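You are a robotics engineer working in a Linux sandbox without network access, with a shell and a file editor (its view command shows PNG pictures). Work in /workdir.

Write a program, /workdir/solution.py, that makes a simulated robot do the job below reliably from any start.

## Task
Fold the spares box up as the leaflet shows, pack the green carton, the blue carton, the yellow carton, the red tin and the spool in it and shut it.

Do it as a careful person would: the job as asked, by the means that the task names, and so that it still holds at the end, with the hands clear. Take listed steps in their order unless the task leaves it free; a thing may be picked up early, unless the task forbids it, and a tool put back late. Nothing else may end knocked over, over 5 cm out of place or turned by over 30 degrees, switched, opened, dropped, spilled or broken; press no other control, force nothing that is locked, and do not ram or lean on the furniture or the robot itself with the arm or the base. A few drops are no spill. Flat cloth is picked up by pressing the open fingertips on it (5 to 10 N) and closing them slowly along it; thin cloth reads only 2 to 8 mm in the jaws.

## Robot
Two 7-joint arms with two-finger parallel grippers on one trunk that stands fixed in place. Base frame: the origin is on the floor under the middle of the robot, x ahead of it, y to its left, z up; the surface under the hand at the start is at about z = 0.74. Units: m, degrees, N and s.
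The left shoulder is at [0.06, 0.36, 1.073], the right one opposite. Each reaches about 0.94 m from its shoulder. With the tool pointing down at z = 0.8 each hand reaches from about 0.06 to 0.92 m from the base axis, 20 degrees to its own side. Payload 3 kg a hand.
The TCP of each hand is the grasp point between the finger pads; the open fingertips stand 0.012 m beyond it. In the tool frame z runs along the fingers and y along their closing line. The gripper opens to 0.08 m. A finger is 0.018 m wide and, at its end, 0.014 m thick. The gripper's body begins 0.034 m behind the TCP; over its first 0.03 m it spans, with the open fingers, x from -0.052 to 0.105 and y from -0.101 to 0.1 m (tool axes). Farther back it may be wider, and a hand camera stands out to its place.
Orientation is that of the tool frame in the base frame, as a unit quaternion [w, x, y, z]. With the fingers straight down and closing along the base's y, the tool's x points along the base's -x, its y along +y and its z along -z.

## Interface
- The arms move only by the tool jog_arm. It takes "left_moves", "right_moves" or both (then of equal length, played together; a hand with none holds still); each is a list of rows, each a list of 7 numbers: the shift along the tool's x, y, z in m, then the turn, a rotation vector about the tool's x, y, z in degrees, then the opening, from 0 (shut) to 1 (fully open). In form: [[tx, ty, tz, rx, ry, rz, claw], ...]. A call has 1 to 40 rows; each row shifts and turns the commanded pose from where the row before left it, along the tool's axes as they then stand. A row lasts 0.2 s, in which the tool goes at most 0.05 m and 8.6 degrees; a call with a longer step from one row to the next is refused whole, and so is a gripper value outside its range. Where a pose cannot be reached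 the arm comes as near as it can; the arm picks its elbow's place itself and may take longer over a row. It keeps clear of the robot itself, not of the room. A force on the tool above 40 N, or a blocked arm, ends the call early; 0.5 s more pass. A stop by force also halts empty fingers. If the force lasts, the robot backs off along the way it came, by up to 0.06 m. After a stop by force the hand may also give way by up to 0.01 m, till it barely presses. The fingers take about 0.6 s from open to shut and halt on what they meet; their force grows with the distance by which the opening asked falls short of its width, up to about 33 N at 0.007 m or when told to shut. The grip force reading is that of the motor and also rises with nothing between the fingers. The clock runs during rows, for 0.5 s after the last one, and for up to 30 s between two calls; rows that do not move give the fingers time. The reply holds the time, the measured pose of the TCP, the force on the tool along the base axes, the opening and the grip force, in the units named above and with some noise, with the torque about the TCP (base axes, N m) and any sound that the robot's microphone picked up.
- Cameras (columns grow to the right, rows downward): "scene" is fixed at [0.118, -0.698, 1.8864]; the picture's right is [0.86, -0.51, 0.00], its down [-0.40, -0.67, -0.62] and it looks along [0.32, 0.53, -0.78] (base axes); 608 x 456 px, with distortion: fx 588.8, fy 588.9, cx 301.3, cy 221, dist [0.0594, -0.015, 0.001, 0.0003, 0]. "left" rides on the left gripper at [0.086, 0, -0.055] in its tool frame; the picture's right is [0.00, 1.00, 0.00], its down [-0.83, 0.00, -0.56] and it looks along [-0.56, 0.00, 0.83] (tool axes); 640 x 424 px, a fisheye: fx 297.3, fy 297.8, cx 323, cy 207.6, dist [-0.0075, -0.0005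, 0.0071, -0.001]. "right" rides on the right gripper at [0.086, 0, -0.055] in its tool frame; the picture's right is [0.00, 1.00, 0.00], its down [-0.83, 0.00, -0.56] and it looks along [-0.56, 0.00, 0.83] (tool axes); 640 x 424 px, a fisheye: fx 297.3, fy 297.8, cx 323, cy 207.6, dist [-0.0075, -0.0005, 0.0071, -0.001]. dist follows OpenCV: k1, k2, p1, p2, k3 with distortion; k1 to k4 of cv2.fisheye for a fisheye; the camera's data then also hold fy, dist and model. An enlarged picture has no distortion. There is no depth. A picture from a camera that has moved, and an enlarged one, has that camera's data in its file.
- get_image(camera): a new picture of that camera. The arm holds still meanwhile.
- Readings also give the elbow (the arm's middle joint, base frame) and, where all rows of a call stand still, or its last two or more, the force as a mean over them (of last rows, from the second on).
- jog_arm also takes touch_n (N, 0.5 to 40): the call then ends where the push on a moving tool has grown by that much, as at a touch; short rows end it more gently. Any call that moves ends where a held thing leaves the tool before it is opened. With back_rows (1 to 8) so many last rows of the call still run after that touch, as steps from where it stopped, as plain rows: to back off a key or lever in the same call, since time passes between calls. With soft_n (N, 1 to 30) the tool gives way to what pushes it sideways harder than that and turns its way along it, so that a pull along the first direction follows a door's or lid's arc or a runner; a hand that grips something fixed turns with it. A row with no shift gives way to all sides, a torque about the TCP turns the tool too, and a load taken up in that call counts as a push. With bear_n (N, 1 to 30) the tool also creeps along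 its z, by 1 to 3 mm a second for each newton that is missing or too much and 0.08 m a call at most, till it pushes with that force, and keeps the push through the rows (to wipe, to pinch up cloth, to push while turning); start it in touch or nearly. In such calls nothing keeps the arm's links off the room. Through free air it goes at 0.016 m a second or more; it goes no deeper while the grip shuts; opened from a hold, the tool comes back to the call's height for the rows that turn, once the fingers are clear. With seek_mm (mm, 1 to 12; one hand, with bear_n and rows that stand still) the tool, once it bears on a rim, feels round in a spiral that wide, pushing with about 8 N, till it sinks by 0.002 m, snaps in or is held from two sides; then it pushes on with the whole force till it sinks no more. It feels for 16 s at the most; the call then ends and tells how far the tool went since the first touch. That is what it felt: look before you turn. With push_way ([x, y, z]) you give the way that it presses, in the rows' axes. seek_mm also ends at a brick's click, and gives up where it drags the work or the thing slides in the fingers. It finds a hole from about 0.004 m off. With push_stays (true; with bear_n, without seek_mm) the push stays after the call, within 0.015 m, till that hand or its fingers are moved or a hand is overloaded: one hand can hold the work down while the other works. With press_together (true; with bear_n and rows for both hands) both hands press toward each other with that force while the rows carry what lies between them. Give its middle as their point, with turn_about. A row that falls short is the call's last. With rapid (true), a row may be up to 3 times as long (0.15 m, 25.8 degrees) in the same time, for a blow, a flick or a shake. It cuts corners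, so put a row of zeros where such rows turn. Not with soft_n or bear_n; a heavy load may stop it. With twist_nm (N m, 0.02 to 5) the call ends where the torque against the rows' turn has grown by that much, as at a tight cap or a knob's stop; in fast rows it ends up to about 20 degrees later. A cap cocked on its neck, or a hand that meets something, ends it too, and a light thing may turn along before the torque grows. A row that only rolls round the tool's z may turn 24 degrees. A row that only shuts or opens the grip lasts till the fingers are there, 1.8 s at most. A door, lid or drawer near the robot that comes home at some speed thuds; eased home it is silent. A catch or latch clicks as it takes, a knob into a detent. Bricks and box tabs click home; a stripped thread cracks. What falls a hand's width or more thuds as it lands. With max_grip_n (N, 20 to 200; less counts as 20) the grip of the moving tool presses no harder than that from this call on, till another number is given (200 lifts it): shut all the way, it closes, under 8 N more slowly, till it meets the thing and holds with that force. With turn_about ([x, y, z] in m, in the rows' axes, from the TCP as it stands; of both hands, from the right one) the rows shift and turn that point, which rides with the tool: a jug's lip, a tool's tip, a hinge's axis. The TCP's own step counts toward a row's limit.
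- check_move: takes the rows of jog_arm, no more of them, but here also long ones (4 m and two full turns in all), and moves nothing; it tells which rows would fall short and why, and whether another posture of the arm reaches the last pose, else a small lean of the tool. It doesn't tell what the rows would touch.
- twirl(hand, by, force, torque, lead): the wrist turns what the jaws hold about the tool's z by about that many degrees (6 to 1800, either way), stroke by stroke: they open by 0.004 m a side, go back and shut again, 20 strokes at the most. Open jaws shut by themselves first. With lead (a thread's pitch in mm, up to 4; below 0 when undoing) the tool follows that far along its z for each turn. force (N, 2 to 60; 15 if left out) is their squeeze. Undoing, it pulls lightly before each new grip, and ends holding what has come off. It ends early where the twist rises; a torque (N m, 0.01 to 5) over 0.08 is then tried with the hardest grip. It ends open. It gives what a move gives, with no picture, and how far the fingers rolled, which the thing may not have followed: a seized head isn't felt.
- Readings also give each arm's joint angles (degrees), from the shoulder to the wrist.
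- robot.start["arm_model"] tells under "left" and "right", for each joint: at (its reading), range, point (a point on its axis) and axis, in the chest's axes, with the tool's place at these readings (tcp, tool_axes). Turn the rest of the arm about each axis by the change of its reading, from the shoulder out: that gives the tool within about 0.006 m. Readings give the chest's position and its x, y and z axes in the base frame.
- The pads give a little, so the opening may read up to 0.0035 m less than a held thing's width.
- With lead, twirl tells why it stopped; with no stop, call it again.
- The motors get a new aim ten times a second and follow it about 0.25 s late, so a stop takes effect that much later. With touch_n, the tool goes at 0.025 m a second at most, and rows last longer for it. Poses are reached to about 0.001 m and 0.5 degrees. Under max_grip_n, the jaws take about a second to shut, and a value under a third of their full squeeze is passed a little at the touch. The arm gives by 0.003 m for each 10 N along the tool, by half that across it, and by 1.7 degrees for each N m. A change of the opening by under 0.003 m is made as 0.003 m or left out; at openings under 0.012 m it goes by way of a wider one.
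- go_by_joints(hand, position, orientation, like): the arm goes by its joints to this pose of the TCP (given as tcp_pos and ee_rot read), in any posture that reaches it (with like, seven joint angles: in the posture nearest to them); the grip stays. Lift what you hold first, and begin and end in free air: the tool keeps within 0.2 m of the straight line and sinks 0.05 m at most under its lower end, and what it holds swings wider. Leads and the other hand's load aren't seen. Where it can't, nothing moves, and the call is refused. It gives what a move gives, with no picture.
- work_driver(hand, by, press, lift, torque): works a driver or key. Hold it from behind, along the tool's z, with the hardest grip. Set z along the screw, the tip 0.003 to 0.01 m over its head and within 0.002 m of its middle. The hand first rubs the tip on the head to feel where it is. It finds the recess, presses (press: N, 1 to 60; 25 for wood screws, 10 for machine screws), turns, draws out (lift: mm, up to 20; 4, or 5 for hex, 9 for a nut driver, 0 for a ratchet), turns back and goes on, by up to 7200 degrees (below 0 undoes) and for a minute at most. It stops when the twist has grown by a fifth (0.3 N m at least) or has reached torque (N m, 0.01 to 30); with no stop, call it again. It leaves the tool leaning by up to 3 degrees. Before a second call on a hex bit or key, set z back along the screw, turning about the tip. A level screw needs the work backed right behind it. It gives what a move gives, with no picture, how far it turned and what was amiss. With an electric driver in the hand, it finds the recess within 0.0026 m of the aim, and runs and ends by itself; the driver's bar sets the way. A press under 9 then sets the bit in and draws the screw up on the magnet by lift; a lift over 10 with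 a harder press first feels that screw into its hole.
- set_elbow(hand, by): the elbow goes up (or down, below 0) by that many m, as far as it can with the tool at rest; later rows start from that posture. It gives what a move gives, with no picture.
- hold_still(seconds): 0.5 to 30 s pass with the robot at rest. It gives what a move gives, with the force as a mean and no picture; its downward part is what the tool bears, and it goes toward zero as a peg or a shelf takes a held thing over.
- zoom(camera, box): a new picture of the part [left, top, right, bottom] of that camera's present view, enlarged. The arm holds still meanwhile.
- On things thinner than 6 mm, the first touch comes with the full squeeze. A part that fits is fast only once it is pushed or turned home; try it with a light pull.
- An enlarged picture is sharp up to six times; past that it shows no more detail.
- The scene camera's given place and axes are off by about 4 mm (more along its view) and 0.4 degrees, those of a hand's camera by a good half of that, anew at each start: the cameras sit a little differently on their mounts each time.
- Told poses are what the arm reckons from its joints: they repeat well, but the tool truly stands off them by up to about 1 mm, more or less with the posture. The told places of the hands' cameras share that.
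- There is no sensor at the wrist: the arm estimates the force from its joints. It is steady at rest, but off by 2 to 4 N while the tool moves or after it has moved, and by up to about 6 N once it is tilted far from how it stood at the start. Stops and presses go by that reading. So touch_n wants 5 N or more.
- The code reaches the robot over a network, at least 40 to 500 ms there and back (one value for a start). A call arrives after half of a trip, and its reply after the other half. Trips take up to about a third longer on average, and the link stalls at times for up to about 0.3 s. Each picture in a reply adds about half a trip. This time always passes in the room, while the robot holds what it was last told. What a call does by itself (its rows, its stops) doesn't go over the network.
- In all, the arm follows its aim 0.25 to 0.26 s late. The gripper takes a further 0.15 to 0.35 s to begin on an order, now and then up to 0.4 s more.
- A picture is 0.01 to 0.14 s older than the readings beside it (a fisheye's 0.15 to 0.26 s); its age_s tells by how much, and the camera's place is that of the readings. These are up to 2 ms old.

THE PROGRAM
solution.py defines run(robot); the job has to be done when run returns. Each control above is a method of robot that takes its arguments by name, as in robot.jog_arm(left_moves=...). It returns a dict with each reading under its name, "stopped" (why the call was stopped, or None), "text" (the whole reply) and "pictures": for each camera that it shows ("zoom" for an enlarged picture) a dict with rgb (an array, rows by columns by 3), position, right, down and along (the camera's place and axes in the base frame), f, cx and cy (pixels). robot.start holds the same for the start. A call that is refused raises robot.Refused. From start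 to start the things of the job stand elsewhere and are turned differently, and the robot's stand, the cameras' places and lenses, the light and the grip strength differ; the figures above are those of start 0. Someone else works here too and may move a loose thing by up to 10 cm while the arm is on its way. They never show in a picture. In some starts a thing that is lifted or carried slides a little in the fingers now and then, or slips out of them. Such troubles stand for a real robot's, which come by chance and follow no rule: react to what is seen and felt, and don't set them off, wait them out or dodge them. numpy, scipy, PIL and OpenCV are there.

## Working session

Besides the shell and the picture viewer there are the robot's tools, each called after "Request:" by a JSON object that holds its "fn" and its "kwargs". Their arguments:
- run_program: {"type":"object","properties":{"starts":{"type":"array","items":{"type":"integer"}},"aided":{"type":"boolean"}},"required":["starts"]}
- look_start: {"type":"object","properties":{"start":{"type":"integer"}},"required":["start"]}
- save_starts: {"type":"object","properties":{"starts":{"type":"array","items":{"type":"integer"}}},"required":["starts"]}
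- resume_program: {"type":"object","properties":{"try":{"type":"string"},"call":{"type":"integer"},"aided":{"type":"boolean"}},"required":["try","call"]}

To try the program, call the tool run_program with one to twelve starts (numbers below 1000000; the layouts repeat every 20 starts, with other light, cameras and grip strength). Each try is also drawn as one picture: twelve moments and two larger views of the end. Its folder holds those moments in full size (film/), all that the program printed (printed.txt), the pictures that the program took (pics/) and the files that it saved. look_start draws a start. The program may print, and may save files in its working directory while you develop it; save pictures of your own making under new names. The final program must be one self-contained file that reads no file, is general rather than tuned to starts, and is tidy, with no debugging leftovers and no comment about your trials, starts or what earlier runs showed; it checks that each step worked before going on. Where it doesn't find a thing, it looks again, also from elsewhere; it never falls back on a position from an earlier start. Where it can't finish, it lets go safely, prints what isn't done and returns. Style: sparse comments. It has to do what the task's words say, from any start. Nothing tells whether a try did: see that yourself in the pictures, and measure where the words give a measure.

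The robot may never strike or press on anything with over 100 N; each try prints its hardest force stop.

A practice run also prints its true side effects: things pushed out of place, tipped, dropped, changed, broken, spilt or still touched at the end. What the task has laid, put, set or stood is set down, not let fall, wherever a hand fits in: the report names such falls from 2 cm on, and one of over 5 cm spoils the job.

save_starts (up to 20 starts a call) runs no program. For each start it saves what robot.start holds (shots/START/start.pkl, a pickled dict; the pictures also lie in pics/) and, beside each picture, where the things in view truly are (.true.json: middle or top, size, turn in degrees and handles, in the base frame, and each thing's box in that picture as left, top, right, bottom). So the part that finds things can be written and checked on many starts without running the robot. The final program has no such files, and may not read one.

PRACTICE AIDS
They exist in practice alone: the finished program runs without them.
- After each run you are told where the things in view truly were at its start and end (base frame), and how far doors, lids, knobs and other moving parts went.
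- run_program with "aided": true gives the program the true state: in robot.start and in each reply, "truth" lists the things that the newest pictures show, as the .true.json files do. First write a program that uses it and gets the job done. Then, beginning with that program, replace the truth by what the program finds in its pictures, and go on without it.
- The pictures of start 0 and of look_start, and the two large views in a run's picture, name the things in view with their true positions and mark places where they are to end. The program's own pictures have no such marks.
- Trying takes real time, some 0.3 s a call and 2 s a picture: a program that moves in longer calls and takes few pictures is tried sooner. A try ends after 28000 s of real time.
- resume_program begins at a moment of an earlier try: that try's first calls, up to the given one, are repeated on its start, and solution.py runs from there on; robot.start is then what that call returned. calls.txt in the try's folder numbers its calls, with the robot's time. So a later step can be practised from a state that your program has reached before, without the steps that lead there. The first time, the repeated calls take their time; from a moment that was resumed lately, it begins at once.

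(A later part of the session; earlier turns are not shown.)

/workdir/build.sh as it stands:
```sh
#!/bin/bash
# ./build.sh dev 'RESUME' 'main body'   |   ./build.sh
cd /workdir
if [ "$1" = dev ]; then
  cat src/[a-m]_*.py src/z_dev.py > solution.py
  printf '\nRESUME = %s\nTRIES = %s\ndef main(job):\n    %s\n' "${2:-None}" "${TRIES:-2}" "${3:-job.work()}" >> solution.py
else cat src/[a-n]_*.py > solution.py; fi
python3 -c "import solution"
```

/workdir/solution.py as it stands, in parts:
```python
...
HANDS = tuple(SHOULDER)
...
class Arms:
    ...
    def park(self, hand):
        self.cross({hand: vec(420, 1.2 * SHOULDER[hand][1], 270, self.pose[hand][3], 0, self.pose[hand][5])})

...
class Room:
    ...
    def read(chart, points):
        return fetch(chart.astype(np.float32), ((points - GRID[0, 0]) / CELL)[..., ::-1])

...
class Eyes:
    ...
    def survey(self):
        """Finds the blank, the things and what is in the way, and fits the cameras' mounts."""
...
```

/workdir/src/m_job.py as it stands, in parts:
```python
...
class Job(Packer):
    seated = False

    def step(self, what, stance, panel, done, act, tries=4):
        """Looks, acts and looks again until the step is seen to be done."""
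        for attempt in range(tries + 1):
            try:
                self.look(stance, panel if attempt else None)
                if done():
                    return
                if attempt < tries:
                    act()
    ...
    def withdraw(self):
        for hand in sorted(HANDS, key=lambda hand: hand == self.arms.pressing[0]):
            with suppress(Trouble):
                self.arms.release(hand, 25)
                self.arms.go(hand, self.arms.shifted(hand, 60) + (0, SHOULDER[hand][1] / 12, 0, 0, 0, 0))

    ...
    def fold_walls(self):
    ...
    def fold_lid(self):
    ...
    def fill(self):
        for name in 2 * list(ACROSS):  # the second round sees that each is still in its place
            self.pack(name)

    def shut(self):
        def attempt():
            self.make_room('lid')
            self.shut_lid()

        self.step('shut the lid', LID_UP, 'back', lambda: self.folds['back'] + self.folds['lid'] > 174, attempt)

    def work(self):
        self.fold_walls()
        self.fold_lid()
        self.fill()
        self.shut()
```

```bash
cd /workdir; cat src/c_view.py src/e_room.py src/f_things.py src/g_plan.py src/h_eyes.py
```

```text
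HAND_PARTS = (((-12, -60, -34), (12, 60, 14)), ((-24, -106, -110), (24, 106, -32)), ((-54, -20, -90), (114, 20, -42)),
              ((-60, -60, -280), (60, 60, -105)))


class View:
    """One picture of a hand's camera; `mount` is that camera's own turn and shift."""

    def __init__(self, hand, picture, mount, gap=OPEN):
        self.hand, self.picture, self.mount = hand, picture, mount
        self.eye = np.array(picture['position']) * 1000 + BASE
        self.axes = np.array([picture[k] for k in ('right', 'down', 'along')])
        red, green, blue = np.moveaxis(np.log(picture['rgb'].astype(np.float32) + 6), -1, 0)
        self.tones = np.dstack([(red + green + blue) / 3, red - blue, green - (red + blue) / 2])
        height, width = red.shape
        v, u = np.mgrid[:height, :width]
        u, v = (u - picture['cx']) / picture['f'], (v - picture['cy']) / picture['f']
        fingers = (v > 0.22) & (abs(u) > 0.31 * (gap > 75)) & (abs(u) < 0.42 + 1.5 * (v - 0.22))
        self.clear = ((np.hypot(u, v) < 1.04) & (v < 0.62 - 0.2 * u * u) & ~fingers).astype(np.float32)

    def project(self, points, mount=None):
        mount = self.mount if mount is None else mount
        q = (points - self.eye) @ self.axes.T
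        q = q + np.cross(np.radians(mount[:3]), q) + mount[3:]
        p, radius = self.picture, np.hypot(q[..., 0], q[..., 1]) + 1e-9
        angle = np.arctan2(radius, q[..., 2])
        scale = angle * np.polyval([*p['dist'][3::-1], 1], angle ** 2) / radius
        return q[..., :2] * scale[..., None] * (p['f'], p['fy']) + (p['cx'], p['cy'])

    def leave_out(self, position, rotation):
        """Marks what the other hand covers."""
        for low, high in HAND_PARTS:
            points = position + np.mgrid[[slice(a, b, 3j) for a, b in zip(low, high)]].reshape(3, -1).T @ rotation.T
            points = points[(points - self.eye) @ self.axes[2] > 0]
            if len(points) > 2:
                cv2.fillConvexPoly(self.clear, cv2.convexHull(self.project(points).astype(np.int32)), 0)

    def sees(self, pixels):
        return fetch(self.clear, pixels, cv2.BORDER_CONSTANT) > 0.99


def fetch(image, pixels, border=cv2.BORDER_REPLICATE):
    """The image's values at fractional pixels."""
    flat = np.asarray(pixels, np.float32).reshape(-1, 2)
    padded = np.zeros((len(flat) // 1024 * 1024 + 1024, 2), np.float32)
    padded[:len(flat)] = flat
    values = cv2.remap(image, padded.reshape(-1, 1024, 2), None, cv2.INTER_LINEAR, borderMode=border)
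    return values.reshape(-1, *image.shape[2:])[:len(flat)].reshape(np.shape(pixels)[:-1] + image.shape[2:])


class Room:
    """Where the table's near edge runs, and how much room there is round trays and taller things."""

    def __init__(self, views, things):
        busy, seen, rise = 0, 0, 0
        for view in views:
            tones, sees = from_above(view)
            light, warmth, green = np.moveaxis(tones - table_tones(tones, sees), -1, 0)
            wood = (light > -0.9) & (abs(warmth - 0.06) < 0.23) & (abs(green) < 0.09)
            busy, seen = busy + (sees & ~wood), seen + sees
            rise = rise + (np.roll(light, -1, 0) - np.roll(light, 1, 0)) * np.roll(sees, 1, 0) * np.roll(sees, -1, 0)
        ys = np.arange(-400, 400, 8.)
        lines = [(x, slope) for x in np.arange(160, 600, 2.) for slope in np.linspace(-0.1, 0.1, 21)]
        self.edge = max(lines, key=lambda line: np.mean(np.minimum(self.read(rise, np.stack([line[0] + line[1] * ys, ys], -1)), 1)))
        taken = (2 * busy > seen) & (self.support(GRID) > 6)
        taken = ndimage.binary_fill_holes(ndimage.binary_opening(taken, np.ones((2, 2))))
        labels = ndimage.label(taken)[0]
        trays = [labels[tuple(np.round((place[:2] - GRID[0, 0]) / CELL).astype(int))] for place in things]
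        self.low, self.tall = self.distances(taken), self.distances(taken & ~np.isin(labels, trays))

    @staticmethod
    def distances(mask):
        if not mask.any():
            return np.full(mask.shape, 500.)
        return (ndimage.distance_transform_edt(~mask) - ndimage.distance_transform_edt(mask) - 0.5 + mask) * CELL

    @staticmethod
    def read(chart, points):
        return fetch(chart.astype(np.float32), ((points - GRID[0, 0]) / CELL)[..., ::-1])

    def support(self, points):
        return points[..., 0] - self.edge[0] - self.edge[1] * points[..., 1]

    def clearance(self, points):
        """Room to spare at these points; tall things lean away, and low ones are passed over."""
        height = points[..., 2]
        over_low = self.read(self.low, points[..., :2]) + 100 * (height > 38)
        return np.minimum(over_low, self.read(self.tall, points[..., :2]) + 0.3 * height)


WHITE = (0., -0.26, 0.)
THINGS = {
    'red tin': ((44, 44, 22), (-0.6, 0.62, -0.56)),
    'spool': ((42, 42, 24), WHITE),
    'blue carton': ((48, 36, 26), (-0.25, -0.95, -0.05)),
    'yellow carton': ((40, 32, 24), (0.05, 0.65, 0.26)),
    'green carton': ((75, 28, 26), (-0.3, -0.4, 0.26))}


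def is_round(name):
    return 'carton' not in name


def likeness(tones, colour):
    """How much each cell shows this colour, paler or deeper; tones and colour are counted from the table's."""
    chroma, wanted = tones[..., 1:] - np.float32(WHITE[1:]), np.float32(colour[1:]) - np.float32(WHITE[1:])
    if colour != WHITE:
        chroma *= np.clip(np.linalg.norm(wanted) / (np.linalg.norm(chroma, axis=-1, keepdims=True) + 1e-6), 0.6, 1.5)
    off = (chroma - wanted) / np.float32((0.2 if colour == WHITE else 0.33, 0.14))
    return np.exp(np.minimum(tones[..., 0] - colour[0], 0.2) - dot(off, off))


def stencils(name, size, yaw, cell):
    """Soft masks of a thing's top: a disc and its surroundings, or a label and its border."""
    half = int((np.hypot(*size[:2]) / 2 + 2) / cell)
    points = np.moveaxis(np.mgrid[-half:half + 1, -half:half + 1], 0, -1) * cell
    x, y = abs(points @ unit(yaw)), abs(points @ unit(yaw + 90))
    if is_round(name):
        inner = np.hypot(x, y) - size[0] / 2
        outer = inner - 7
    else:
        inner = np.maximum(x - 0.43 * size[0], y - 0.32 * size[1])
        outer = np.maximum(x - size[0] / 2, y - size[1] / 2)
    inner, outer = (np.clip(0.5 - d / cell, 0, 1) for d in (inner, outer))
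    return (inner / inner.sum() - (outer - inner) / (outer - inner).sum()).astype(np.float32)


def scan(view, name, size, grid, yaws, table, others):
    """The best (score, x, y, yaw) for a thing's top on a grid of points."""
    cell = grid[1, 0, 0] - grid[0, 0, 0]
    pixels = view.project(lifted(grid, size[2] + 3.5))
    tones = fetch(view.tones, pixels) - table
    seen = view.sees(pixels) & (np.linalg.norm(grid - view.eye[:2], axis=-1) < 1.7 * view.eye[2])
    seen = ndimage.minimum_filter(seen, int(0.8 * size[1] / cell))
    for other in others:
        seen &= np.linalg.norm(grid - other[:2], axis=-1) > 24
    colour, white = likeness(tones, THINGS[name][1]), likeness(tones, WHITE)
    best = (0, 0, 0, 0)
    for yaw in [0] if is_round(name) else yaws:
        stencil = stencils(name, size, yaw, cell)
        score = cv2.filter2D(colour, -1, stencil)
        if not is_round(name):
            score = 1.4 * np.sqrt(np.maximum(-score, 0) * np.maximum(cv2.filter2D(white, -1, stencil), 0))
        at = np.unravel_index(np.argmax(score * seen), seen.shape)
        best = max(best, (score[at] * seen[at], *grid[at], yaw))
    return best


def square(centre, half, cell):
    return np.moveaxis(np.mgrid[-half:half + cell:cell, -half:half + cell:cell], 0, -1) + centre[:2]


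def spot(view, name, grid, table, others=()):
    """Score, place and size as it lies of the thing that looks most like this one."""
    size = THINGS[name][0]
    score, *place = scan(view, name, size, grid, np.arange(0, 180, 12), table, others)
    if score > 0:
        score, *place = scan(view, name, size, square(place, size[0] / 2 + 24, 0.6), place[2] + np.arange(-9, 9.1, 1.5), table, others)
    return score, vec(*place), size


FRONT, LID = 0, 1
# For each stage the yaws that keep the arms apart, and its outermost poses: hand, fingertip, heading, lean.
STAGES = {
    'sides': ((142, 166), [(FRONT, (152, 0, 0), 0, 0), (LID, (-152, 0, 0), 180, 0), (LID, (-108, 0, 35), 180, 20),
                           (LID, (-50, 0, 3), 180, 20), (FRONT, (50, 0, 3), 0, 20)]),
    'ears': ((142, 190), [(FRONT, (132, -77, 8), 0, 14), (FRONT, (-132, -77, 8), 180, 14), (LID, (0, 145, 3), 90, 10),
                          (LID, (132, 77, 8), 0, 14), (LID, (-132, 77, 8), 180, 14), (FRONT, (0, -135, 3), -90, 10)]),
    'front': ((142, 190), [(FRONT, (0, -181, 0), -90, 0), (LID, (0, 180, 3), 90, 15)]),
    'wings': ((142, 160), [(FRONT, (139, 188, 0), 0, 0), (LID, (-139, 188, 0), 180, 0), (LID, (-112, 188, 25), 180, 20),
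                           (FRONT, (80, 188, 3), 0, 20)]),
    'lid': ((146, 164), [(LID, (0, 292, 0), 90, 0), (LID, (0, 274, 10), 90, 22), (FRONT, (0, -60, 52), -90, 45),
                         (LID, (-44, -30, 15), 90, 0), (LID, (44, -30, 15), 90, 0), (FRONT, (-45, 35, 15), -90, 0)])}
HAND_HULL = np.array([(x, s * y, z) for s in (1, -1) for x, y, z in
                      ((9, 54, 12), (-9, 54, 12), (9, 25, 12), (9, 65, -21), (20, 103, -34), (95, 16, -48), (112, 16, -66))], float)


def slack(hand, tcp, way):
    """How far the wrist is from both ends of its reach with the fingers pointing that way."""
    arm = tcp - 207 * way - SHOULDER[hand]
    across = arm - dot(arm, way)[..., None] * way
    stretch = np.linalg.norm(arm - 88 * across / np.linalg.norm(across, axis=-1, keepdims=True), axis=-1)
    return np.minimum(708 - stretch, np.linalg.norm(arm[..., :2], axis=-1) - 292)


def placed(points, places, mirror):
    """Points in the box's axes, for each of many places of the box."""
    x, y, z = np.moveaxis(points * vec(mirror, 1, 1), -1, 0)
    px, py, yaw = places.T[:, :, None]
    c, s = cos(yaw), sin(yaw)
    return np.stack([px + c * x - s * y, py + s * x + c * y, z + 0 * px], -1)


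def box_rim(folds):
    panel, beyond, flat, _ = MARKS
    R, t = (np.array(part)[panel] for part in zip(*panel_frames(folds).values()))
    return (dot(R, flat[:, None]) + t)[beyond == NOTHING][::2]


def strain(room, stage, places, mirror, folds, spare=0):
    """How badly each place suits a stage; 0 where everything has room, support and reach."""
    def short(margin):
        return np.maximum(spare - margin, 0) ** 2

    (low, high), poses = STAGES[stage]
    yaw = (places[:, 2] if mirror > 0 else 180 - places[:, 2]) % 360
    total = short(3 * np.minimum(yaw - low, high - yaw))
    total += short(room.clearance(placed(box_rim(folds), places, mirror)).min(1) - 4)
    for role, point, heading, lean in poses:
        tcp, R = hand_pose(vec(*point), heading, lean)[:3], attitude(heading, lean)
        points = placed(np.vstack([tcp, tcp + R[:, 2], tcp + HAND_HULL @ R.T]), places, mirror)
        total += short(room.clearance(points[:, 2:]).min(1) - 4)
        total += short(slack(HANDS[::mirror][role], points[:, 0], points[:, 1] - points[:, 0]))
        if point[2] <= CARD:
            total += short(room.support(points[:, 0]) - (25 if point[2] else 0))
    return total


def better_place(room, stages, box, folds):
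    """A place for the first of the stages, mindful of the others, that the box can slide to in a line."""
    here = box.place[None]
    now = strain(room, stages[0], here, box.mirror, folds)[0]
    if now < 10:
        return None
    x, y, yaw = np.mgrid[80:300:7., -150:151:7., 143:190:3.].reshape(3, -1)
    places = np.stack([room.edge[0] + x, here[0, 1] + y, yaw if box.mirror > 0 else 180 - yaw], 1)
    steps = places - here
    steps[:, 2] = wrap(steps[:, 2])
    need = strain(room, stages[0], places, box.mirror, folds)
    keep = np.argsort(need)[:4000]
    places, steps, need = places[keep], steps[keep], need[keep]
    cost = need + 0.03 * np.linalg.norm(steps * (1, 1, 3), axis=1) + 0.03 * strain(room, stages[0], places, box.mirror, folds, 20)
    for stage in stages[1:]:
        cost += np.minimum(0.2 * strain(room, stage, places, box.mirror, folds, 6), 20)
    rim = box_rim(folds)
    least = min(room.clearance(placed(rim, here, box.mirror)).min(), 4) - 1
    for share in np.linspace(0.1, 0.9, 9):
        cost += 20 * np.maximum(least - room.clearance(placed(rim, here + share * steps, box.mirror)).min(1), 0) ** 2
    best = np.argmin(cost)
    return Frame(here[0] + steps[best], box.mirror) if need[best] < 0.6 * now else None


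EARS = ('near front ear', 'far front ear', 'near back ear', 'far back ear')
TABLE = np.stack(np.meshgrid(np.arange(240, 950, 2.5), np.arange(-720, 720, 2.5), indexing='ij'), -1)


class Eyes:
    """Keeps `box`, `folds` and `things` up to date from the hands' cameras."""

    def __init__(self, robot):
        self.robot, self.arms = robot, Arms(robot)
        self.mounts = {hand: np.zeros(6) for hand in HANDS}
        self.folds, self.loose = dict.fromkeys(NAMES[1:], 0.), NAMES[1:]
        self.box = self.room = self.last_look = None
        self.table, self.things = {}, {}

    def hand(self, role):
        return HANDS[::self.box.mirror][role]

    def snap(self, hand):
        arms, other = self.arms, HANDS[1 - HANDS.index(hand)]
        view = View(hand, self.robot.get_image(camera=hand)['pictures'][hand], self.mounts[hand], arms.gap(hand))
        view.leave_out(arms.position(other), arms.rotation(other))
        return view

    def views_from(self, poses):
        for hand in poses:
            self.arms.untwist(hand, 65)
        self.arms.fly(poses, wait=2)
        return [self.snap(hand) for hand in poses]

    def overview(self, x=370, y=190, z=380, turn=0):
        return self.views_from({hand: vec(x, s * y, z, 180 - s * turn, 0, OPEN) for hand, s in zip(HANDS, (1, -1))})

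    def watch(self, heading, y=10, z=200):
        """Both hands look at the box, facing each other."""
        return self.views_from({self.hand(role): self.box.pose((*(0, y) + 125 * unit(h), z), h)
                                for role, h in ((FRONT, heading), (LID, heading + 180))})

    def survey(self):
        """Finds the blank, the things and what is in the way, and fits the cameras' mounts."""
        for shift in (0, 50, -30):
            views = self.overview(540 + shift, 260, 340, 10) + self.overview(370 + shift)
            fit, box, _ = fit_box(views, likely_places(views[2:], Frame((560, 0, 180), 1), {}, 180, 330), {}, None, ())
            if fit > 0.12:
                break
        else:
            raise Trouble('the blank was not found')
        self.table = {view.hand: table_tones(*from_above(view)) for view in views[2:]}
        self.search_table(views, THINGS)
        self.room = Room(views, [place for place, _ in self.things.values()])
        self.box = Frame(box.place, 1 if cos(box.place[2]) < 0 else -1)
        self.box = calibrate(views + self.watch(-90), self.box, self.mounts)

    def search_table(self, views, names):
        for name in sorted(names, key=is_round):
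            spots = [spot(view, name, TABLE, self.table[view.hand], self.others(name)) for view in views]
            self.things[name] = max(spots, key=lambda found: found[0])[1:]

    def others(self, name):
        return [place for other, (place, _) in self.things.items() if other != name]

    def is_inside(self, name, margin=0):
        return np.all(abs(self.box.local(vec(*self.things[name][0][:2], 0))[:2]) < vec(SIDE_X, WALL_Y) + margin)

    def move_box(self, box):
        """Takes a new place for the box, and so for what is in it."""
        for name in filter(self.is_inside, THINGS):
            place = self.things[name][0]
            place[:] = *box.world(self.box.local(vec(*place[:2], 0)))[:2], place[2] + box.place[2] - self.box.place[2]
        self.box = box

    def look(self, stance, moved=None):
        """Finds the box again, and how a panel that was moved now stands."""
        if self.last_look == (stance, self.arms.reply['t']):
            return
        lost = False
        for _ in range(5):
            views = self.overview() if lost else self.watch(*stance)
            fit, box, folds = fit_box(views, [self.box], self.folds, moved, self.loose)
            if fit < 0.3:
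                guesses = [box] + likely_places(views, self.box, self.folds, 44, 150 + 100 * lost)
                fit, box, folds = fit_box(views, guesses, self.folds, moved, self.loose)
            settled = not lost and np.linalg.norm(box.origin - self.box.origin) < 35
            lost = fit < 0.22 - 0.07 * lost
            if not lost:
                self.move_box(box)
                if settled:
                    self.last_look = stance, self.arms.reply['t']
                    return self.folds.update(folds)
        raise Trouble('the box was not found')

    def confirm(self, hand, allowed=8, panels=NAMES):
        """Makes sure from where a hand is that the box has stayed in place."""
        self.arms.go(hand, self.arms.pose[hand], wait=1)
        views = [self.snap(hand)]
        box = refine(views, search_place(views, self.box, self.folds, panels), self.folds, (), panels)[0]
        shift = np.linalg.norm((box.place - self.box.place) * (1, 1, 2))
        if shift > allowed or agreement(views, box, self.folds, panels) < 0.15:
            raise Trouble('the box is not where it was')
        return box
```

```bash
cd /workdir; cat src/d_fit.py; cat tmp/tr.sh; ls runs | tail -5; tail -5 solution.py
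```

```text
def dot(a, b):
    return np.sum(a * b, -1)


class Trace:
    """The box's marks as one view should show them, and how well the picture answers beside each."""

    def __init__(self, view, frame, folds, reach, panels=NAMES):
        frames, eye = panel_frames(folds), frame.local(view.eye)
        panel, beyond, flat, out = (m[np.isin(MARKS[0], [NAMES.index(name) for name in panels])] for m in MARKS)
        turns, shifts = map(np.array, zip(*frames.values()))
        R, cut, slot = turns[panel], beyond == NOTHING, beyond == panel
        middle, outward, up = dot(R, flat[:, None]) + shifts[panel], dot(R, out[:, None]), R[:, :, 2]
        distance = np.linalg.norm(eye - middle, axis=1)
        ray, along = (eye - middle) / distance[:, None], np.cross(up, outward)
        slant = np.linalg.norm(np.cross(ray, along), axis=1) + 1e-6
        face, scale = np.sign(dot(ray, up)), view.picture['f'] / distance / slant

        # Steep panels are darker than flat ones; flat creases, slots and the cut faces of flat card are dark lines.
        bend = np.array([folds.get(name, 0) for name in NAMES])[np.maximum(panel, beyond)] * ~cut * ~slot
        joined = ~cut & (np.sign(dot(ray, turns[beyond, :, 2])) == face)
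        steep, steep_beyond = (np.clip((0.9 - face * turns[i, 2, 2]) / 0.7, 0, 1) for i in (panel, beyond))
        contrast = steep - steep_beyond * joined
        width = np.where(cut, CARD * dot(ray, outward), 5 * abs(dot(ray, up))) * scale
        line = np.where(cut, (width > 0.8) & (steep < 0.5), (abs(bend) < 8) & (panel >= beyond) & (face > 0) & (width > 1.2))
        keep = line | cut | (abs(bend) > 25) & (~joined | (abs(contrast) > 0.25))

        lift = face * CARD / 2 * np.where(cut & (width > 0), line - 1., 1)
        inset = face * CARD / 2 * np.tan(np.radians(np.clip(bend, 0, 90)) / 2)
        flat = flat + lift[:, None] * (0, 0, 1) - inset[:, None] * out
        points = middle + lift[:, None] * up - inset[:, None] * outward
        pixels = view.project(frame.world(points))
        keep &= view.sees(pixels) & (slant > 0.3) & ~hidden(points - outward * ~line[:, None], eye, frames)
        self.view, self.panel, self.flat, self.pixels = view, panel[keep], flat[keep], pixels[keep]
        run, away = (view.project(frame.world(points[keep] + way[keep])) - self.pixels for way in (along, outward))
        normal = run[:, ::-1] * (1, -1) / np.linalg.norm(run, axis=1, keepdims=True)
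        self.normal = normal * np.sign(dot(normal, away))[:, None]
        self.answers = self.measure(run, reach, *(a[keep, None] for a in (line, cut | slot, np.clip(width, 0, 7), contrast)))

    def measure(self, run, reach, line, strong, width, contrast):
        def profile(aside):
            centre = self.pixels[:, None] + (np.arange(-reach, reach + 1.) + aside)[..., None] * self.normal[:, None]
            return fetch(self.view.tones, [centre + s * run[:, None] for s in (-2.4, -0.8, 0.8, 2.4)]).mean(0)

        gap = np.where(line, width / 2 + 1.6, 1.4)
        inner, outer = profile(-gap), profile(gap)
        middle = (profile(-width / 6) + profile(width / 6))[..., 0] / 2
        light, warmth, _ = np.moveaxis(inner - outer, -1, 0)
        ridge = ((inner + outer)[..., 0] / 2 - middle - 0.35 * abs(light)) / np.where(strong, 0.1, 0.04)
        sign = np.where(contrast < -0.25, -1, 1)
        shade = np.where(abs(contrast) > 0.25, np.maximum(-sign * light, 0), light)
        step = np.hypot(np.maximum(sign * warmth, 0) / 0.07, shade / 0.16) / (1 + abs(contrast)) - 0.25
        answer = np.where(line, ridge, step)
        return answer / (1 + abs(answer))

    def shift(self, frame, folds, mount=None):
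        """How far each mark moves across its line if box or camera stand otherwise."""
        R, t = (np.array(part)[self.panel] for part in zip(*panel_frames(folds).values()))
        points = frame.world(dot(R, self.flat[:, None]) + t)
        return dot(self.view.project(points, mount) - self.pixels, self.normal)


def best_fit(slopes, answers, spread, windows=(3, 2, 2, 1.5), so_far=0):
    """The change of the unknowns that lays the marks on the nearest strong answers."""
    offsets = np.arange(answers.shape[1]) - answers.shape[1] // 2
    rows, change, prior = np.arange(len(answers)), np.zeros(slopes.shape[1]), 1 / np.square(spread)
    for window in windows:
        apart = offsets - (slopes @ change)[:, None]
        peak = np.clip(np.argmax(answers - 0.25 * (apart / window) ** 2, 1), 1, len(offsets) - 2)
        a, b, c = (answers[rows, peak + i] for i in (-1, 0, 1))
        found = offsets[peak] + np.clip((a - c) / (2 * np.minimum(a - 2 * b + c, -1e-3)), -1, 1)
        for _ in range(3):
            weight = np.maximum(b, 0) ** 2 / (1 + ((found - slopes @ change) / (0.4 * window)) ** 2)
            change = np.linalg.solve(slopes.T * weight @ slopes + np.diag(prior), slopes.T * weight @ found - prior * so_far)
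    return change


def place_slopes(trace, frame, folds):
    return np.stack([trace.shift(Frame(frame.place + d, frame.mirror), folds) for d in np.eye(3)], 1)


def search_place(views, frame, folds, panels=NAMES):
    """The best place on a grid round the given one."""
    reach = 18
    grid = np.mgrid[-9:10:1.5, -9:10:1.5, -3:3.1:0.5].reshape(3, -1)
    total = 0
    for view in views:
        trace = Trace(view, frame, folds, reach, panels)
        answers = np.pad(ndimage.maximum_filter1d(trace.answers, 2) + trace.answers, ((0, 0), (1, 1)))
        index = np.clip(np.round(place_slopes(trace, frame, folds) @ grid).astype(int) + reach + 1, 0, 2 * reach + 2)
        total = total + np.take_along_axis(answers, index, 1).sum(0)
    return Frame(frame.place + grid[:, np.argmax(total)], frame.mirror)


def refine(views, frame, folds, hinges=(), panels=NAMES):
    """Fits the box's place and the angles of these hinges to the nearest edges in the views."""
    start, folds = vec(*frame.place, *(folds[name] for name in hinges)), dict(folds)
    change = np.zeros_like(start)
    for windows in ((3, 2, 2), (2, 1.5), (1.5, 1.5)):
        traces = [Trace(view, frame, folds, 6, panels) for view in views]
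        slopes = [np.column_stack([place_slopes(t, frame, folds)] + [t.shift(frame, {**folds, name: folds[name] + 1}) for name in hinges])
                  for t in traces]
        change += best_fit(np.concatenate(slopes), np.concatenate([t.answers for t in traces]),
                           vec(5, 5, 2, *[4] * len(hinges)), windows, change)
        frame = Frame((start + change)[:3], frame.mirror)
        folds.update(zip(hinges, (start + change)[3:]))
    return frame, folds


def answers_at(views, frame, folds, panels=NAMES, slack=0):
    return np.concatenate([Trace(view, frame, folds, slack, panels).answers.max(1) for view in views])


def agreement(views, frame, folds, panels=NAMES):
    """The mean answer of the pictures at the marks."""
    answers = answers_at(views, frame, folds, panels)
    return np.sum(answers) / (len(answers) + 20)


def possible_folds(name, folds):
    """The ways in which a panel may stand after it was worked at."""
    if name == 'front':
        return [dict(front=a, top=min(0.55 * curl, 88), inner=curl - min(0.55 * curl, 88))
                for a in range(0, 97, 4) for curl in range(0, min(20 + 3 * a, 190), 8)]
    if name == 'back':
        return [dict(back=a, lid=total - a, flap=np.interp(total, (162, 176), (min(folds['flap'], 60), 87)))
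                for total in np.arange(0, 185, 2.5) for a in range(0, 91, 10) if 0 <= total - a <= 1.2 * a + 10 and total - a < 97]
    if 'side' in name:
        ears = [ear for ear in family(name)[1:] if folds[ear] < 20]
        return [{name: a, **dict.fromkeys(ears, -a / 8)} for a in range(0, 121, 5)]
    return [{name: a} for a in range(-32 if 'ear' in name else 0, 141, 4)]


def search_folds(views, frame, folds, name):
    """The box's place and angles, with this panel standing in whichever way shows best."""
    trials, panels = possible_folds(name, folds), family(name)
    scores = [np.sum(answers_at(views, frame, {**folds, **trial}, panels, 3) - 0.3) for trial in trials]
    chosen = [{hinge: folds[hinge] for hinge in trials[0]}]
    for i in np.argsort(scores)[::-1]:
        if len(chosen) < 5 and all(max(abs(trials[i][h] - other[h]) for h in other) > 7 for other in chosen):
            chosen.append(trials[i])
    fits = [refine(views, frame, {**folds, **trial}, list(trial)) for trial in chosen]
    return max(fits, key=lambda fit: np.sum(answers_at(views, *fit) - 0.2))


def fit_box(views, guesses, folds, moved, loose):
    """Agreement, place and angles of the box, of which one panel may have been moved and the loose ones may have shifted."""
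    steady = [name for name in NAMES if not moved or name not in family(moved)]
    frames = [refine(views, search_place(views, frame, folds, steady), folds, (), steady)[0] for frame in guesses]
    frame = max(frames, key=lambda frame: agreement(views, frame, folds, steady))
    if moved:
        frame, folds = search_folds(views, frame, folds, moved)
    frame, folds = refine(views, frame, folds, [name for name in loose if abs(folds[name]) > 3])
    return agreement(views, frame, folds), frame, folds


def calibrate(views, frame, mounts):
    """Fits both cameras' mounts, with the blank's place, to views of the flat blank."""
    spread = vec(20, 20, 10, *([0.25] * 3 + [2.5] * 3) * 2)
    for windows in ((5, 4, 3), (3, 2, 2), (2, 1.5, 1.5)):
        slopes, answers = [], []
        for view in views:
            trace, first = Trace(view, frame, {}, 9), 3 + 6 * HANDS.index(view.hand)
            block = np.zeros((len(trace.pixels), 15))
            block[:, :3] = place_slopes(trace, frame, {})
            block[:, first:first + 6] = np.stack([trace.shift(frame, {}, view.mount + d) for d in np.eye(6)], 1)
            slopes.append(block)
            answers.append(trace.answers)
        so_far = np.concatenate([np.zeros(3), *mounts.values()])
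        change = best_fit(np.concatenate(slopes), np.concatenate(answers), spread, windows, so_far)
        frame = Frame(frame.place + change[:3], frame.mirror)
        for hand, part in zip(HANDS, change[3:].reshape(2, 6)):
            mounts[hand] += part
    return frame


CELL = 4.
GRID = np.stack(np.meshgrid(np.arange(140, 1000, CELL), np.arange(-760, 760, CELL), indexing='ij'), -1)


def from_above(view, z=0):
    """The view's tones laid out on the table's grid, and which cells it sees."""
    pixels = view.project(lifted(GRID, z))
    steep = np.linalg.norm(GRID - view.eye[:2], axis=-1) < 2.2 * view.eye[2]
    return fetch(view.tones, pixels), view.sees(pixels) & steep


def table_tones(tones, seen):
    """The bare table's light, warmth and greenness, as the commonest ones in the middle of the view."""
    cells = tones[seen & (abs(GRID[..., 0] - 600) < 180) & (abs(GRID[..., 1]) < 550)]
    cells = cells[cells[:, 1] > np.percentile(cells[:, 1], 80) - 0.3]
    return np.median(cells[cells[:, 1] < np.median(cells[:, 1]) + 0.02], 0)


def box_shadow(frame, folds, eye):
    """The cells of the table that the box covers as seen from the eye, round the box's own place."""
    half = 95
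    mask = np.zeros((2 * half + 1, 2 * half + 1), np.uint8)
    for (R, t), (*_, outline) in zip(panel_frames(folds).values(), PANELS.values()):
        p = frame.world(lifted(outline, CARD / 2) @ R.T + t)
        p = eye + (p - eye) * (eye[2] / np.maximum(eye[2] - p[:, 2:], 40))
        cv2.fillPoly(mask, [np.round(((p - frame.origin)[:, 1::-1] / CELL + half) * 8).astype(np.int32)], 1, shift=3)
    ring = cv2.dilate(mask, np.ones((9, 9))) - mask
    rim = mask - cv2.erode(mask, np.ones((9, 9)))
    return (mask / mask.sum() + rim / rim.sum()) / 2 - ring / ring.sum()


def likely_places(views, frame, folds, turn, within):
    """Places where the box's outline holds warmer colour than what lies round it, best first."""
    warm = []
    for view in views:
        tones, seen = from_above(view)
        warm.append((np.clip(tones[..., 1] - table_tones(tones, seen)[1], 0, 0.14) - 0.05) * seen)
    near = np.linalg.norm(GRID - frame.place[:2], axis=-1) < within
    found = []
    for yaw in frame.place[2] + np.arange(-turn, turn, 4):
        turned = Frame((*frame.place[:2], yaw), frame.mirror)
        score = sum(cv2.filter2D(w, -1, box_shadow(turned, folds, v.eye), borderType=cv2.BORDER_CONSTANT)
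                    for v, w in zip(views, warm))
        cell = np.unravel_index(np.argmax(np.where(near, score, -1)), near.shape)
        found.append((score[cell], (*GRID[cell], yaw)))
    places = []
    for _, place in sorted(found, reverse=True):
        if all(abs(wrap(place[2] - p[2])) > 5 for p in places):
            places.append(place)
    return [Frame(place, frame.mirror) for place in places[:4]]
#!/bin/bash
# tr.sh run from to
awk -v a=$2 -v b=$3 '{if ($1!="#") n=$1} n>=a && n<=b' /workdir/runs/$1*/trace.txt | grep -v ' get ' | sed 's/ jog / /; s/<[a-z_0-9]*:[0-9]*//; s/ t[0-9]* / /; s/; the commanded pose.*//; s/(the readings.*//; s/the force on the tool //' | cut -c1-${4:-210}
074_start46
075_start46
076_start46
077_start46
078_start46

RESUME = None
TRIES = 2
def main(job):
    job.work()
```

```bash
cd /workdir; cat > src/n_main.py <<'EOF'


def run(robot):
    job = Job(robot)
    try:
        job.survey()
        job.work()
    except Trouble as trouble:
        print(f'Not done: {trouble}. Still to do: {", ".join(job.to_do)}.')
        job.withdraw()
    for hand in HANDS:
        with suppress(Trouble):
            job.arms.park(hand)
EOF
python3 - <<'EOF'
import re
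p='/workdir/src/m_job.py'
s=open(p).read()
s=s.replace('''    def work(self):
        self.fold_walls()
        self.fold_lid()
        self.fill()
        self.shut()
''','''    def work(self):
        for stage in (self.fold_walls, self.fold_lid, self.fill, self.shut):
            stage()
            self.to_do = self.to_do[1:]
''')
s=s.replace("    seated = False\n","    seated = False\n    to_do = ('fold the walls', 'fold up the lid', 'pack the things', 'shut the lid')\n")
open(p,'w').write(s)
EOF
TRIES=4 ./build.sh dev; tail -4 solution.py
```

```text
RESUME = None
TRIES = 4
def main(job):
    job.work()
```

Request:
{"fn": "run_program", "kwargs": {"starts": [47,48,49], "aided": true}}

```text
start 47: the program ran to its end; ended at 943 s after 514 calls; force stops 0; side effects: none; picture: runs/079_start47/film.png
truly, at the start (base frame, m): spares box middle [0.625, 0.047, 0.741], turned 169.0 degrees; green carton middle [0.748, 0.356, 0.757], turned -142.0 degrees; spares box inside top [0.625, 0.045, 0.743], turned 169.0 degrees; blue carton middle [0.699, 0.419, 0.757], turned -142.0 degrees; yellow carton middle [0.653, 0.478, 0.756], turned -142.0 degrees; red tin middle [0.571, -0.362, 0.755], turned 109.0 degrees; spool middle [0.666, -0.33, 0.756], turned 109.0 degrees; spares box left lid wing middle [0.693, -0.148, 0.741], turned to 0.0 degrees (shut 90.0, open 0.0); spares box lid middle [0.593, -0.126, 0.741], turned to -0.0 degrees (shut 90.0, open 0.0); spares box left back ear middle [0.719, -0.062, 0.741], turned to 0.0 degrees (shut 90.0, open 0.0); spares box lid flap middle [0.578, -0.206, 0.741], turned to 0.0 degrees (shut 90.0, open 0.0); spares box right front ear middle [0.531, 0.159, 0.741], turned to -0.0 degrees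 (shut 90.0, open 0.0); spares box back wall middle [0.608, -0.042, 0.741], turned to -0.0 degrees (shut 90.0, open 0.0); spares box left side middle [0.736, 0.026, 0.741], turned to 0.0 degrees (shut 90.0, open 0.0); spares box inner wall middle [0.651, 0.185, 0.741], turned to -0.0 degrees (shut 90.0, open 0.0); spares box right lid wing middle [0.491, -0.11, 0.741], turned to 0.0 degrees (shut 90.0, open 0.0)
truly, at the end (base frame, m): spares box middle [0.659, 0.064, 0.741], turned 148.0 degrees; green carton middle [0.748, 0.356, 0.757], turned -142.0 degrees; spares box inside top [0.658, 0.062, 0.743], turned 148.0 degrees; blue carton middle [0.609, 0.053, 0.756], turned 148.0 degrees; yellow carton middle [0.675, 0.01, 0.755], turned 148.0 degrees; red tin middle [0.639, 0.107, 0.754], turned 107.0 degrees; spool middle [0.709, 0.068, 0.755], turned 107.0 degrees; spares box left lid wing middle [0.662, -0.101, 0.826], turned to 86.1 degrees (shut 90.0, open 0.0); spares box lid flap middle [0.559, -0.099, 0.875], turned to 52.8 degrees (shut 90.0, open 0.0); spares box wall top middle [0.694, 0.12, 0.785], turned to 89.3 degrees (shut 90.0, open 0.0); spares box left side middle [0.738, 0.016, 0.763], turned to 89.0 degrees (shut 90.0, open 0.0); spares box lid middle [0.582, -0.063, 0.813], turned to 8.3 degrees (shut 90.0, open 0.0); spares box left back ear middle [0.681, -0.03, 0.763], turned to 84.0 degrees (shut 90.0, open 0.0); spares box inner wall middle [0.692, 0.117, 0.763], turned to 89.7 degrees (shut 90.0, open 0.0); spares box front wall middle [0.695, 0.123, 0.763], turned to 89.3 degrees (shut 90.0, open 0.0); spares box right lid wing middle [0.511, -0.009, 0.826], turned to 86.3 degrees (shut 90.0, open 0.0)
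truly, parts that move: spares box left lid wing turns from 90 (shut) to 0 (open) degrees: 0 at the start, 0 to 166.8 on the way, 86.1 at the end; spares box lid turns from 90 (shut) to 0 (open) degrees: -0 at the start, -0 to 22.4 on the way, 8.3 at the end; spares box left back ear turns from 90 (shut) to 0 (open) degrees: 0 at the start, -24.4 to 156.4 on the way, 84 at the end; spares box lid flap turns from 90 (shut) to 0 (open) degrees: 0 at the start, 0 to 107.7 on the way, 52.8 at the end; spares box right front ear turns from 90 (shut) to 0 (open) degrees: -0 at the start, -27.9 to 158.9 on the way, 89.5 at the end; spares box back wall turns from 90 (shut) to 0 (open) degrees: -0 at the start, -0.2 to 37.8 on the way, 37 at the end; spares box left side turns from 90 (shut) to 0 (open) degrees: 0 at the start, 0 to 144.9 on the way, 89 at the end; spares box inner wall turns from 90 (shut) to 0 (open) degrees: -0 at the start, -0 to 108.5 on the way, 89.7 at the end
pack the spool: a pose was out of reach
  at call 464
pack the spool: a pose was out of reach
  at call 474
pack the spool: a pose was out of reach
  at call 484
pack the spool: a pose was out of reach
  at call 494
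pack the spool: a pose was out of reach
  at call 500
pack the spool: a pose was out of reach
  at call 509
GAVE UP could not pack the spool

start 48: the program ran to its end; ended at 1160 s after 594 calls; force stops 4, the hardest at 52 N; side effects: none; picture: runs/079_start48/film.png
truly, at the start (base frame, m): spares box middle [0.547, 0.023, 0.741], turned -160.0 degrees; green carton middle [0.585, 0.343, 0.757], turned -111.0 degrees; spares box inside top [0.547, 0.021, 0.743], turned -160.0 degrees; blue carton middle [0.51, 0.372, 0.757], turned -111.0 degrees; yellow carton middle [0.44, 0.4, 0.756], turned -111.0 degrees; red tin middle [0.521, -0.39, 0.755], turned 104.0 degrees; spool middle [0.618, -0.365, 0.756], turned 104.0 degrees; grey spares tray middle [0.515, 0.371, 0.747], turned -111.0 degrees; spares box inner wall middle [0.5, 0.155, 0.741], turned to -0.0 degrees (shut 90.0, open 0.0); spares box lid middle [0.606, -0.143, 0.741], turned to -0.0 degrees (shut 90.0, open 0.0); spares box right lid wing middle [0.51, -0.18, 0.741], turned to 0.0 degrees (shut 90.0, open 0.0); spares box wall top middle [0.508, 0.132, 0.741], turned to -0.0 degrees (shut 90.0, open 0.0); spares box back wall middle [0.577, -0.063, 0.741], turned to -0.0 degrees (shut 90.0, open 0.0); spares box lid flap middle [0.633, -0.22, 0.741], turned to 0.0 degrees (shut 90.0, open 0.0); spares box right back ear middle [0.471, -0.1, 0.741], turned to 0.0 degrees (shut 90.0, open 0.0); spares box front wall middle [0.516, 0.108, 0.741], turned to -0.0 degrees (shut 90.0, open 0.0)
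truly, at the end (base frame, m): spares box middle [0.572, 0.021, 0.741], turned 152.0 degrees; green carton middle [0.572, 0.014, 0.756], turned -118.0 degrees; spares box inside top [0.571, 0.02, 0.743], turned 152.0 degrees; blue carton middle [0.521, 0.007, 0.756], turned 152.0 degrees; yellow carton middle [0.592, -0.033, 0.755], turned 152.0 degrees; red tin middle [0.548, 0.063, 0.754], turned 107.0 degrees; spool middle [0.621, 0.027, 0.755], turned 107.0 degrees; spares box lid flap middle [0.512, -0.091, 0.909], turned to 55.1 degrees (shut 90.0, open 0.0); spares box lid middle [0.517, -0.083, 0.835], turned to 22.9 degrees (shut 90.0, open 0.0); spares box right lid wing middle [0.442, -0.028, 0.842], turned to 73.4 degrees (shut 90.0, open 0.0); spares box left lid wing middle [0.601, -0.111, 0.842], turned to 87.3 degrees (shut 90.0, open 0.0); spares box wall top middle [0.603, 0.08, 0.785], turned to 88.6 degrees (shut 90.0, open 0.0); spares box front wall middle [0.604, 0.083, 0.763], turned to 89.3 degrees (shut 90.0, open 0.0); spares box right side middle [0.491, 0.064, 0.763], turned to 88.9 degrees (shut 90.0, open 0.0); spares box left side middle [0.653, -0.021, 0.763], turned to 89.0 degrees (shut 90.0, open 0.0); spares box back wall middle [0.533, -0.052, 0.758], turned to 48.7 degrees (shut 90.0, open 0.0)
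truly, parts that move: spares box inner wall turns from 90 (shut) to 0 (open) degrees: -0 at the start, -0 to 108.6 on the way, 90.4 at the end; spares box lid turns from 90 (shut) to 0 (open) degrees: -0 at the start, -0.1 to 44.1 on the way, 22.9 at the end; spares box right lid wing turns from 90 (shut) to 0 (open) degrees: 0 at the start, 0 to 154.4 on the way, 73.4 at the end; spares box wall top turns from 90 (shut) to 0 (open) degrees: -0 at the start, -0.3 to 98 on the way, 88.6 at the end; spares box back wall turns from 90 (shut) to 0 (open) degrees: -0 at the start, -0.5 to 90.6 on the way, 48.7 at the end; spares box lid flap turns from 90 (shut) to 0 (open) degrees: 0 at the start, 0 to 111.4 on the way, 55.1 at the end; spares box right back ear turns from 90 (shut) to 0 (open) degrees: 0 at the start, -27.3 to 160.8 on the way, 90 at the end; spares box front wall turns from 90 (shut) to 0 (open) degrees: -0 at the start, -0.2 to 89.9 on the way, 89.3 at the end
fold the flap: the holding hand found no support
  at call 347
354 again: fold the flap {'fla': 0}
shut the lid: stopped in row 4 (right hand): the force on the tool passed its limit at 52 N (the readings are from after the stop); the commanded pose is now the measured one
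  at call 530
537 look 2 fit 0.56 bac=52 fla=58 err [-1.2  0.1  0.1] ['bac=52/91']
537 again: shut the lid {'bac': 52, 'lid': 17, 'fla': 58, 'nw': 79, 'fw': 88}
shut the lid: stopped in row 4 (right hand): the force on the tool passed its limit at 48 N (the readings are from after the stop); the commanded pose is now the measured one
  at call 549
556 look 2 fit 0.57 fla=64 err [-0.9  0.5 -0. ] ['bac=53/91']
556 again: shut the lid {'bac': 53, 'lid': 17, 'fla': 64, 'nw': 78, 'fw': 88}
shut the lid: stopped in row 4 (right hand): the force on the tool passed its limit at 50 N (the readings are from after the stop); the commanded pose is now the measured one
  at call 568
575 look 2 fit 0.56  err [-0.7  0.3  0.1] ['bac=54/91']
575 again: shut the lid {'bac': 54, 'lid': 16, 'fla': 65, 'nw': 77, 'fw': 88}
shut the lid: stopped in row 4 (right hand): the force on the tool passed its limit at 46 N (the readings are from after the stop); the commanded pose is now the measured one
  at call 587
594 look 2 fit 0.54  err [-1.6  0.8  0.1] ['bac=52/91']
GAVE UP could not shut the lid

start 49: the program ran to its end; ended at 1157 s after 543 calls; force stops 1, the hardest at 40 N; side effects: none; picture: runs/079_start49/film.png
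truly, at the start (base frame, m): spares box middle [0.661, 0.051, 0.741], turned 179.0 degrees; green carton middle [0.774, 0.349, 0.757], turned -175.0 degrees; spares box inside top [0.661, 0.049, 0.743], turned 179.0 degrees; blue carton middle [0.767, 0.429, 0.757], turned -175.0 degrees; yellow carton middle [0.761, 0.504, 0.756], turned -175.0 degrees; red tin middle [0.688, -0.319, 0.755], turned -89.0 degrees; spool middle [0.588, -0.321, 0.756], turned -89.0 degrees; spares box right lid wing middle [0.555, -0.127, 0.741], turned to 0.0 degrees (shut 90.0, open 0.0); spares box lid flap middle [0.657, -0.207, 0.741], turned to 0.0 degrees (shut 90.0, open 0.0); spares box lid middle [0.658, -0.126, 0.741], turned to -0.0 degrees (shut 90.0, open 0.0); black spares tray middle [0.638, -0.32, 0.747], turned -89.0 degrees; spares box right back ear middle [0.547, -0.038, 0.741], turned to 0.0 degrees (shut 90.0, open 0.0); spares box back wall middle [0.66, -0.04, 0.741], turned to -0.0 degrees (shut 90.0, open 0.0); spares box right front ear middle [0.55, 0.145, 0.741], turned to -0.0 degrees (shut 90.0, open 0.0); spares box left lid wing middle [0.761, -0.13, 0.741], turned to 0.0 degrees (shut 90.0, open 0.0); spares box inner wall middle [0.663, 0.191, 0.741], turned to -0.0 degrees (shut 90.0, open 0.0)
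truly, at the end (base frame, m): spares box middle [0.659, 0.062, 0.741], turned 151.0 degrees; green carton middle [0.774, 0.349, 0.757], turned -175.0 degrees; spares box inside top [0.658, 0.06, 0.743], turned 151.0 degrees; blue carton middle [0.607, 0.048, 0.756], turned 151.0 degrees; yellow carton middle [0.674, 0.008, 0.755], turned 151.0 degrees; red tin middle [0.637, 0.105, 0.765], turned -169.0 degrees; spool middle [0.708, 0.068, 0.755], turned -91.0 degrees; spares box lid flap middle [0.568, -0.104, 0.876], turned to 52.1 degrees (shut 90.0, open 0.0); spares box left lid wing middle [0.67, -0.102, 0.826], turned to 86.8 degrees (shut 90.0, open 0.0); spares box wall top middle [0.691, 0.12, 0.785], turned to 89.0 degrees (shut 90.0, open 0.0); spares box left side middle [0.74, 0.018, 0.763], turned to 89.0 degrees (shut 90.0, open 0.0); spares box lid middle [0.588, -0.068, 0.813], turned to 12.3 degrees (shut 90.0, open 0.0); spares box left back ear middle [0.686, -0.031, 0.763], turned to 83.5 degrees (shut 90.0, open 0.0); spares box inner wall middle [0.689, 0.117, 0.764], turned to 90.0 degrees (shut 90.0, open 0.0); spares box front wall middle [0.692, 0.123, 0.763], turned to 89.3 degrees (shut 90.0, open 0.0); spares box right lid wing middle [0.515, -0.018, 0.826], turned to 86.0 degrees (shut 90.0, open 0.0)
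truly, parts that move: spares box right lid wing turns from 90 (shut) to 0 (open) degrees: 0 at the start, -0.2 to 164.7 on the way, 86 at the end; spares box lid flap turns from 90 (shut) to 0 (open) degrees: 0 at the start, 0 to 104.6 on the way, 52.1 at the end; spares box lid turns from 90 (shut) to 0 (open) degrees: -0 at the start, -0.1 to 30.4 on the way, 12.3 at the end; spares box right back ear turns from 90 (shut) to 0 (open) degrees: 0 at the start, -27.9 to 161.5 on the way, 86.3 at the end; spares box back wall turns from 90 (shut) to 0 (open) degrees: -0 at the start, -0.2 to 80.4 on the way, 34.5 at the end; spares box right front ear turns from 90 (shut) to 0 (open) degrees: -0 at the start, -27.9 to 161.2 on the way, 89.5 at the end; spares box left lid wing turns from 90 (shut) to 0 (open) degrees: 0 at the start, 0 to 166.7 on the way, 86.8 at the end; spares box inner wall turns from 90 (shut) to 0 (open) degrees: -0 at the start, -0 to 109.1 on the way, 90 at the end
pack the red tin: stopped in row 14 (right hand): the held thing left the tool; the commanded pose is now the measured one
  at call 446
pack the spool: a pose was out of reach
  at call 492
pack the spool: a pose was out of reach
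  at call 502
pack the spool: a pose was out of reach
  at call 508
pack the spool: a pose was out of reach
  at call 520
pack the spool: a pose was out of reach
  at call 526
pack the spool: a pose was out of reach
  at call 538
GAVE UP could not pack the spool
```

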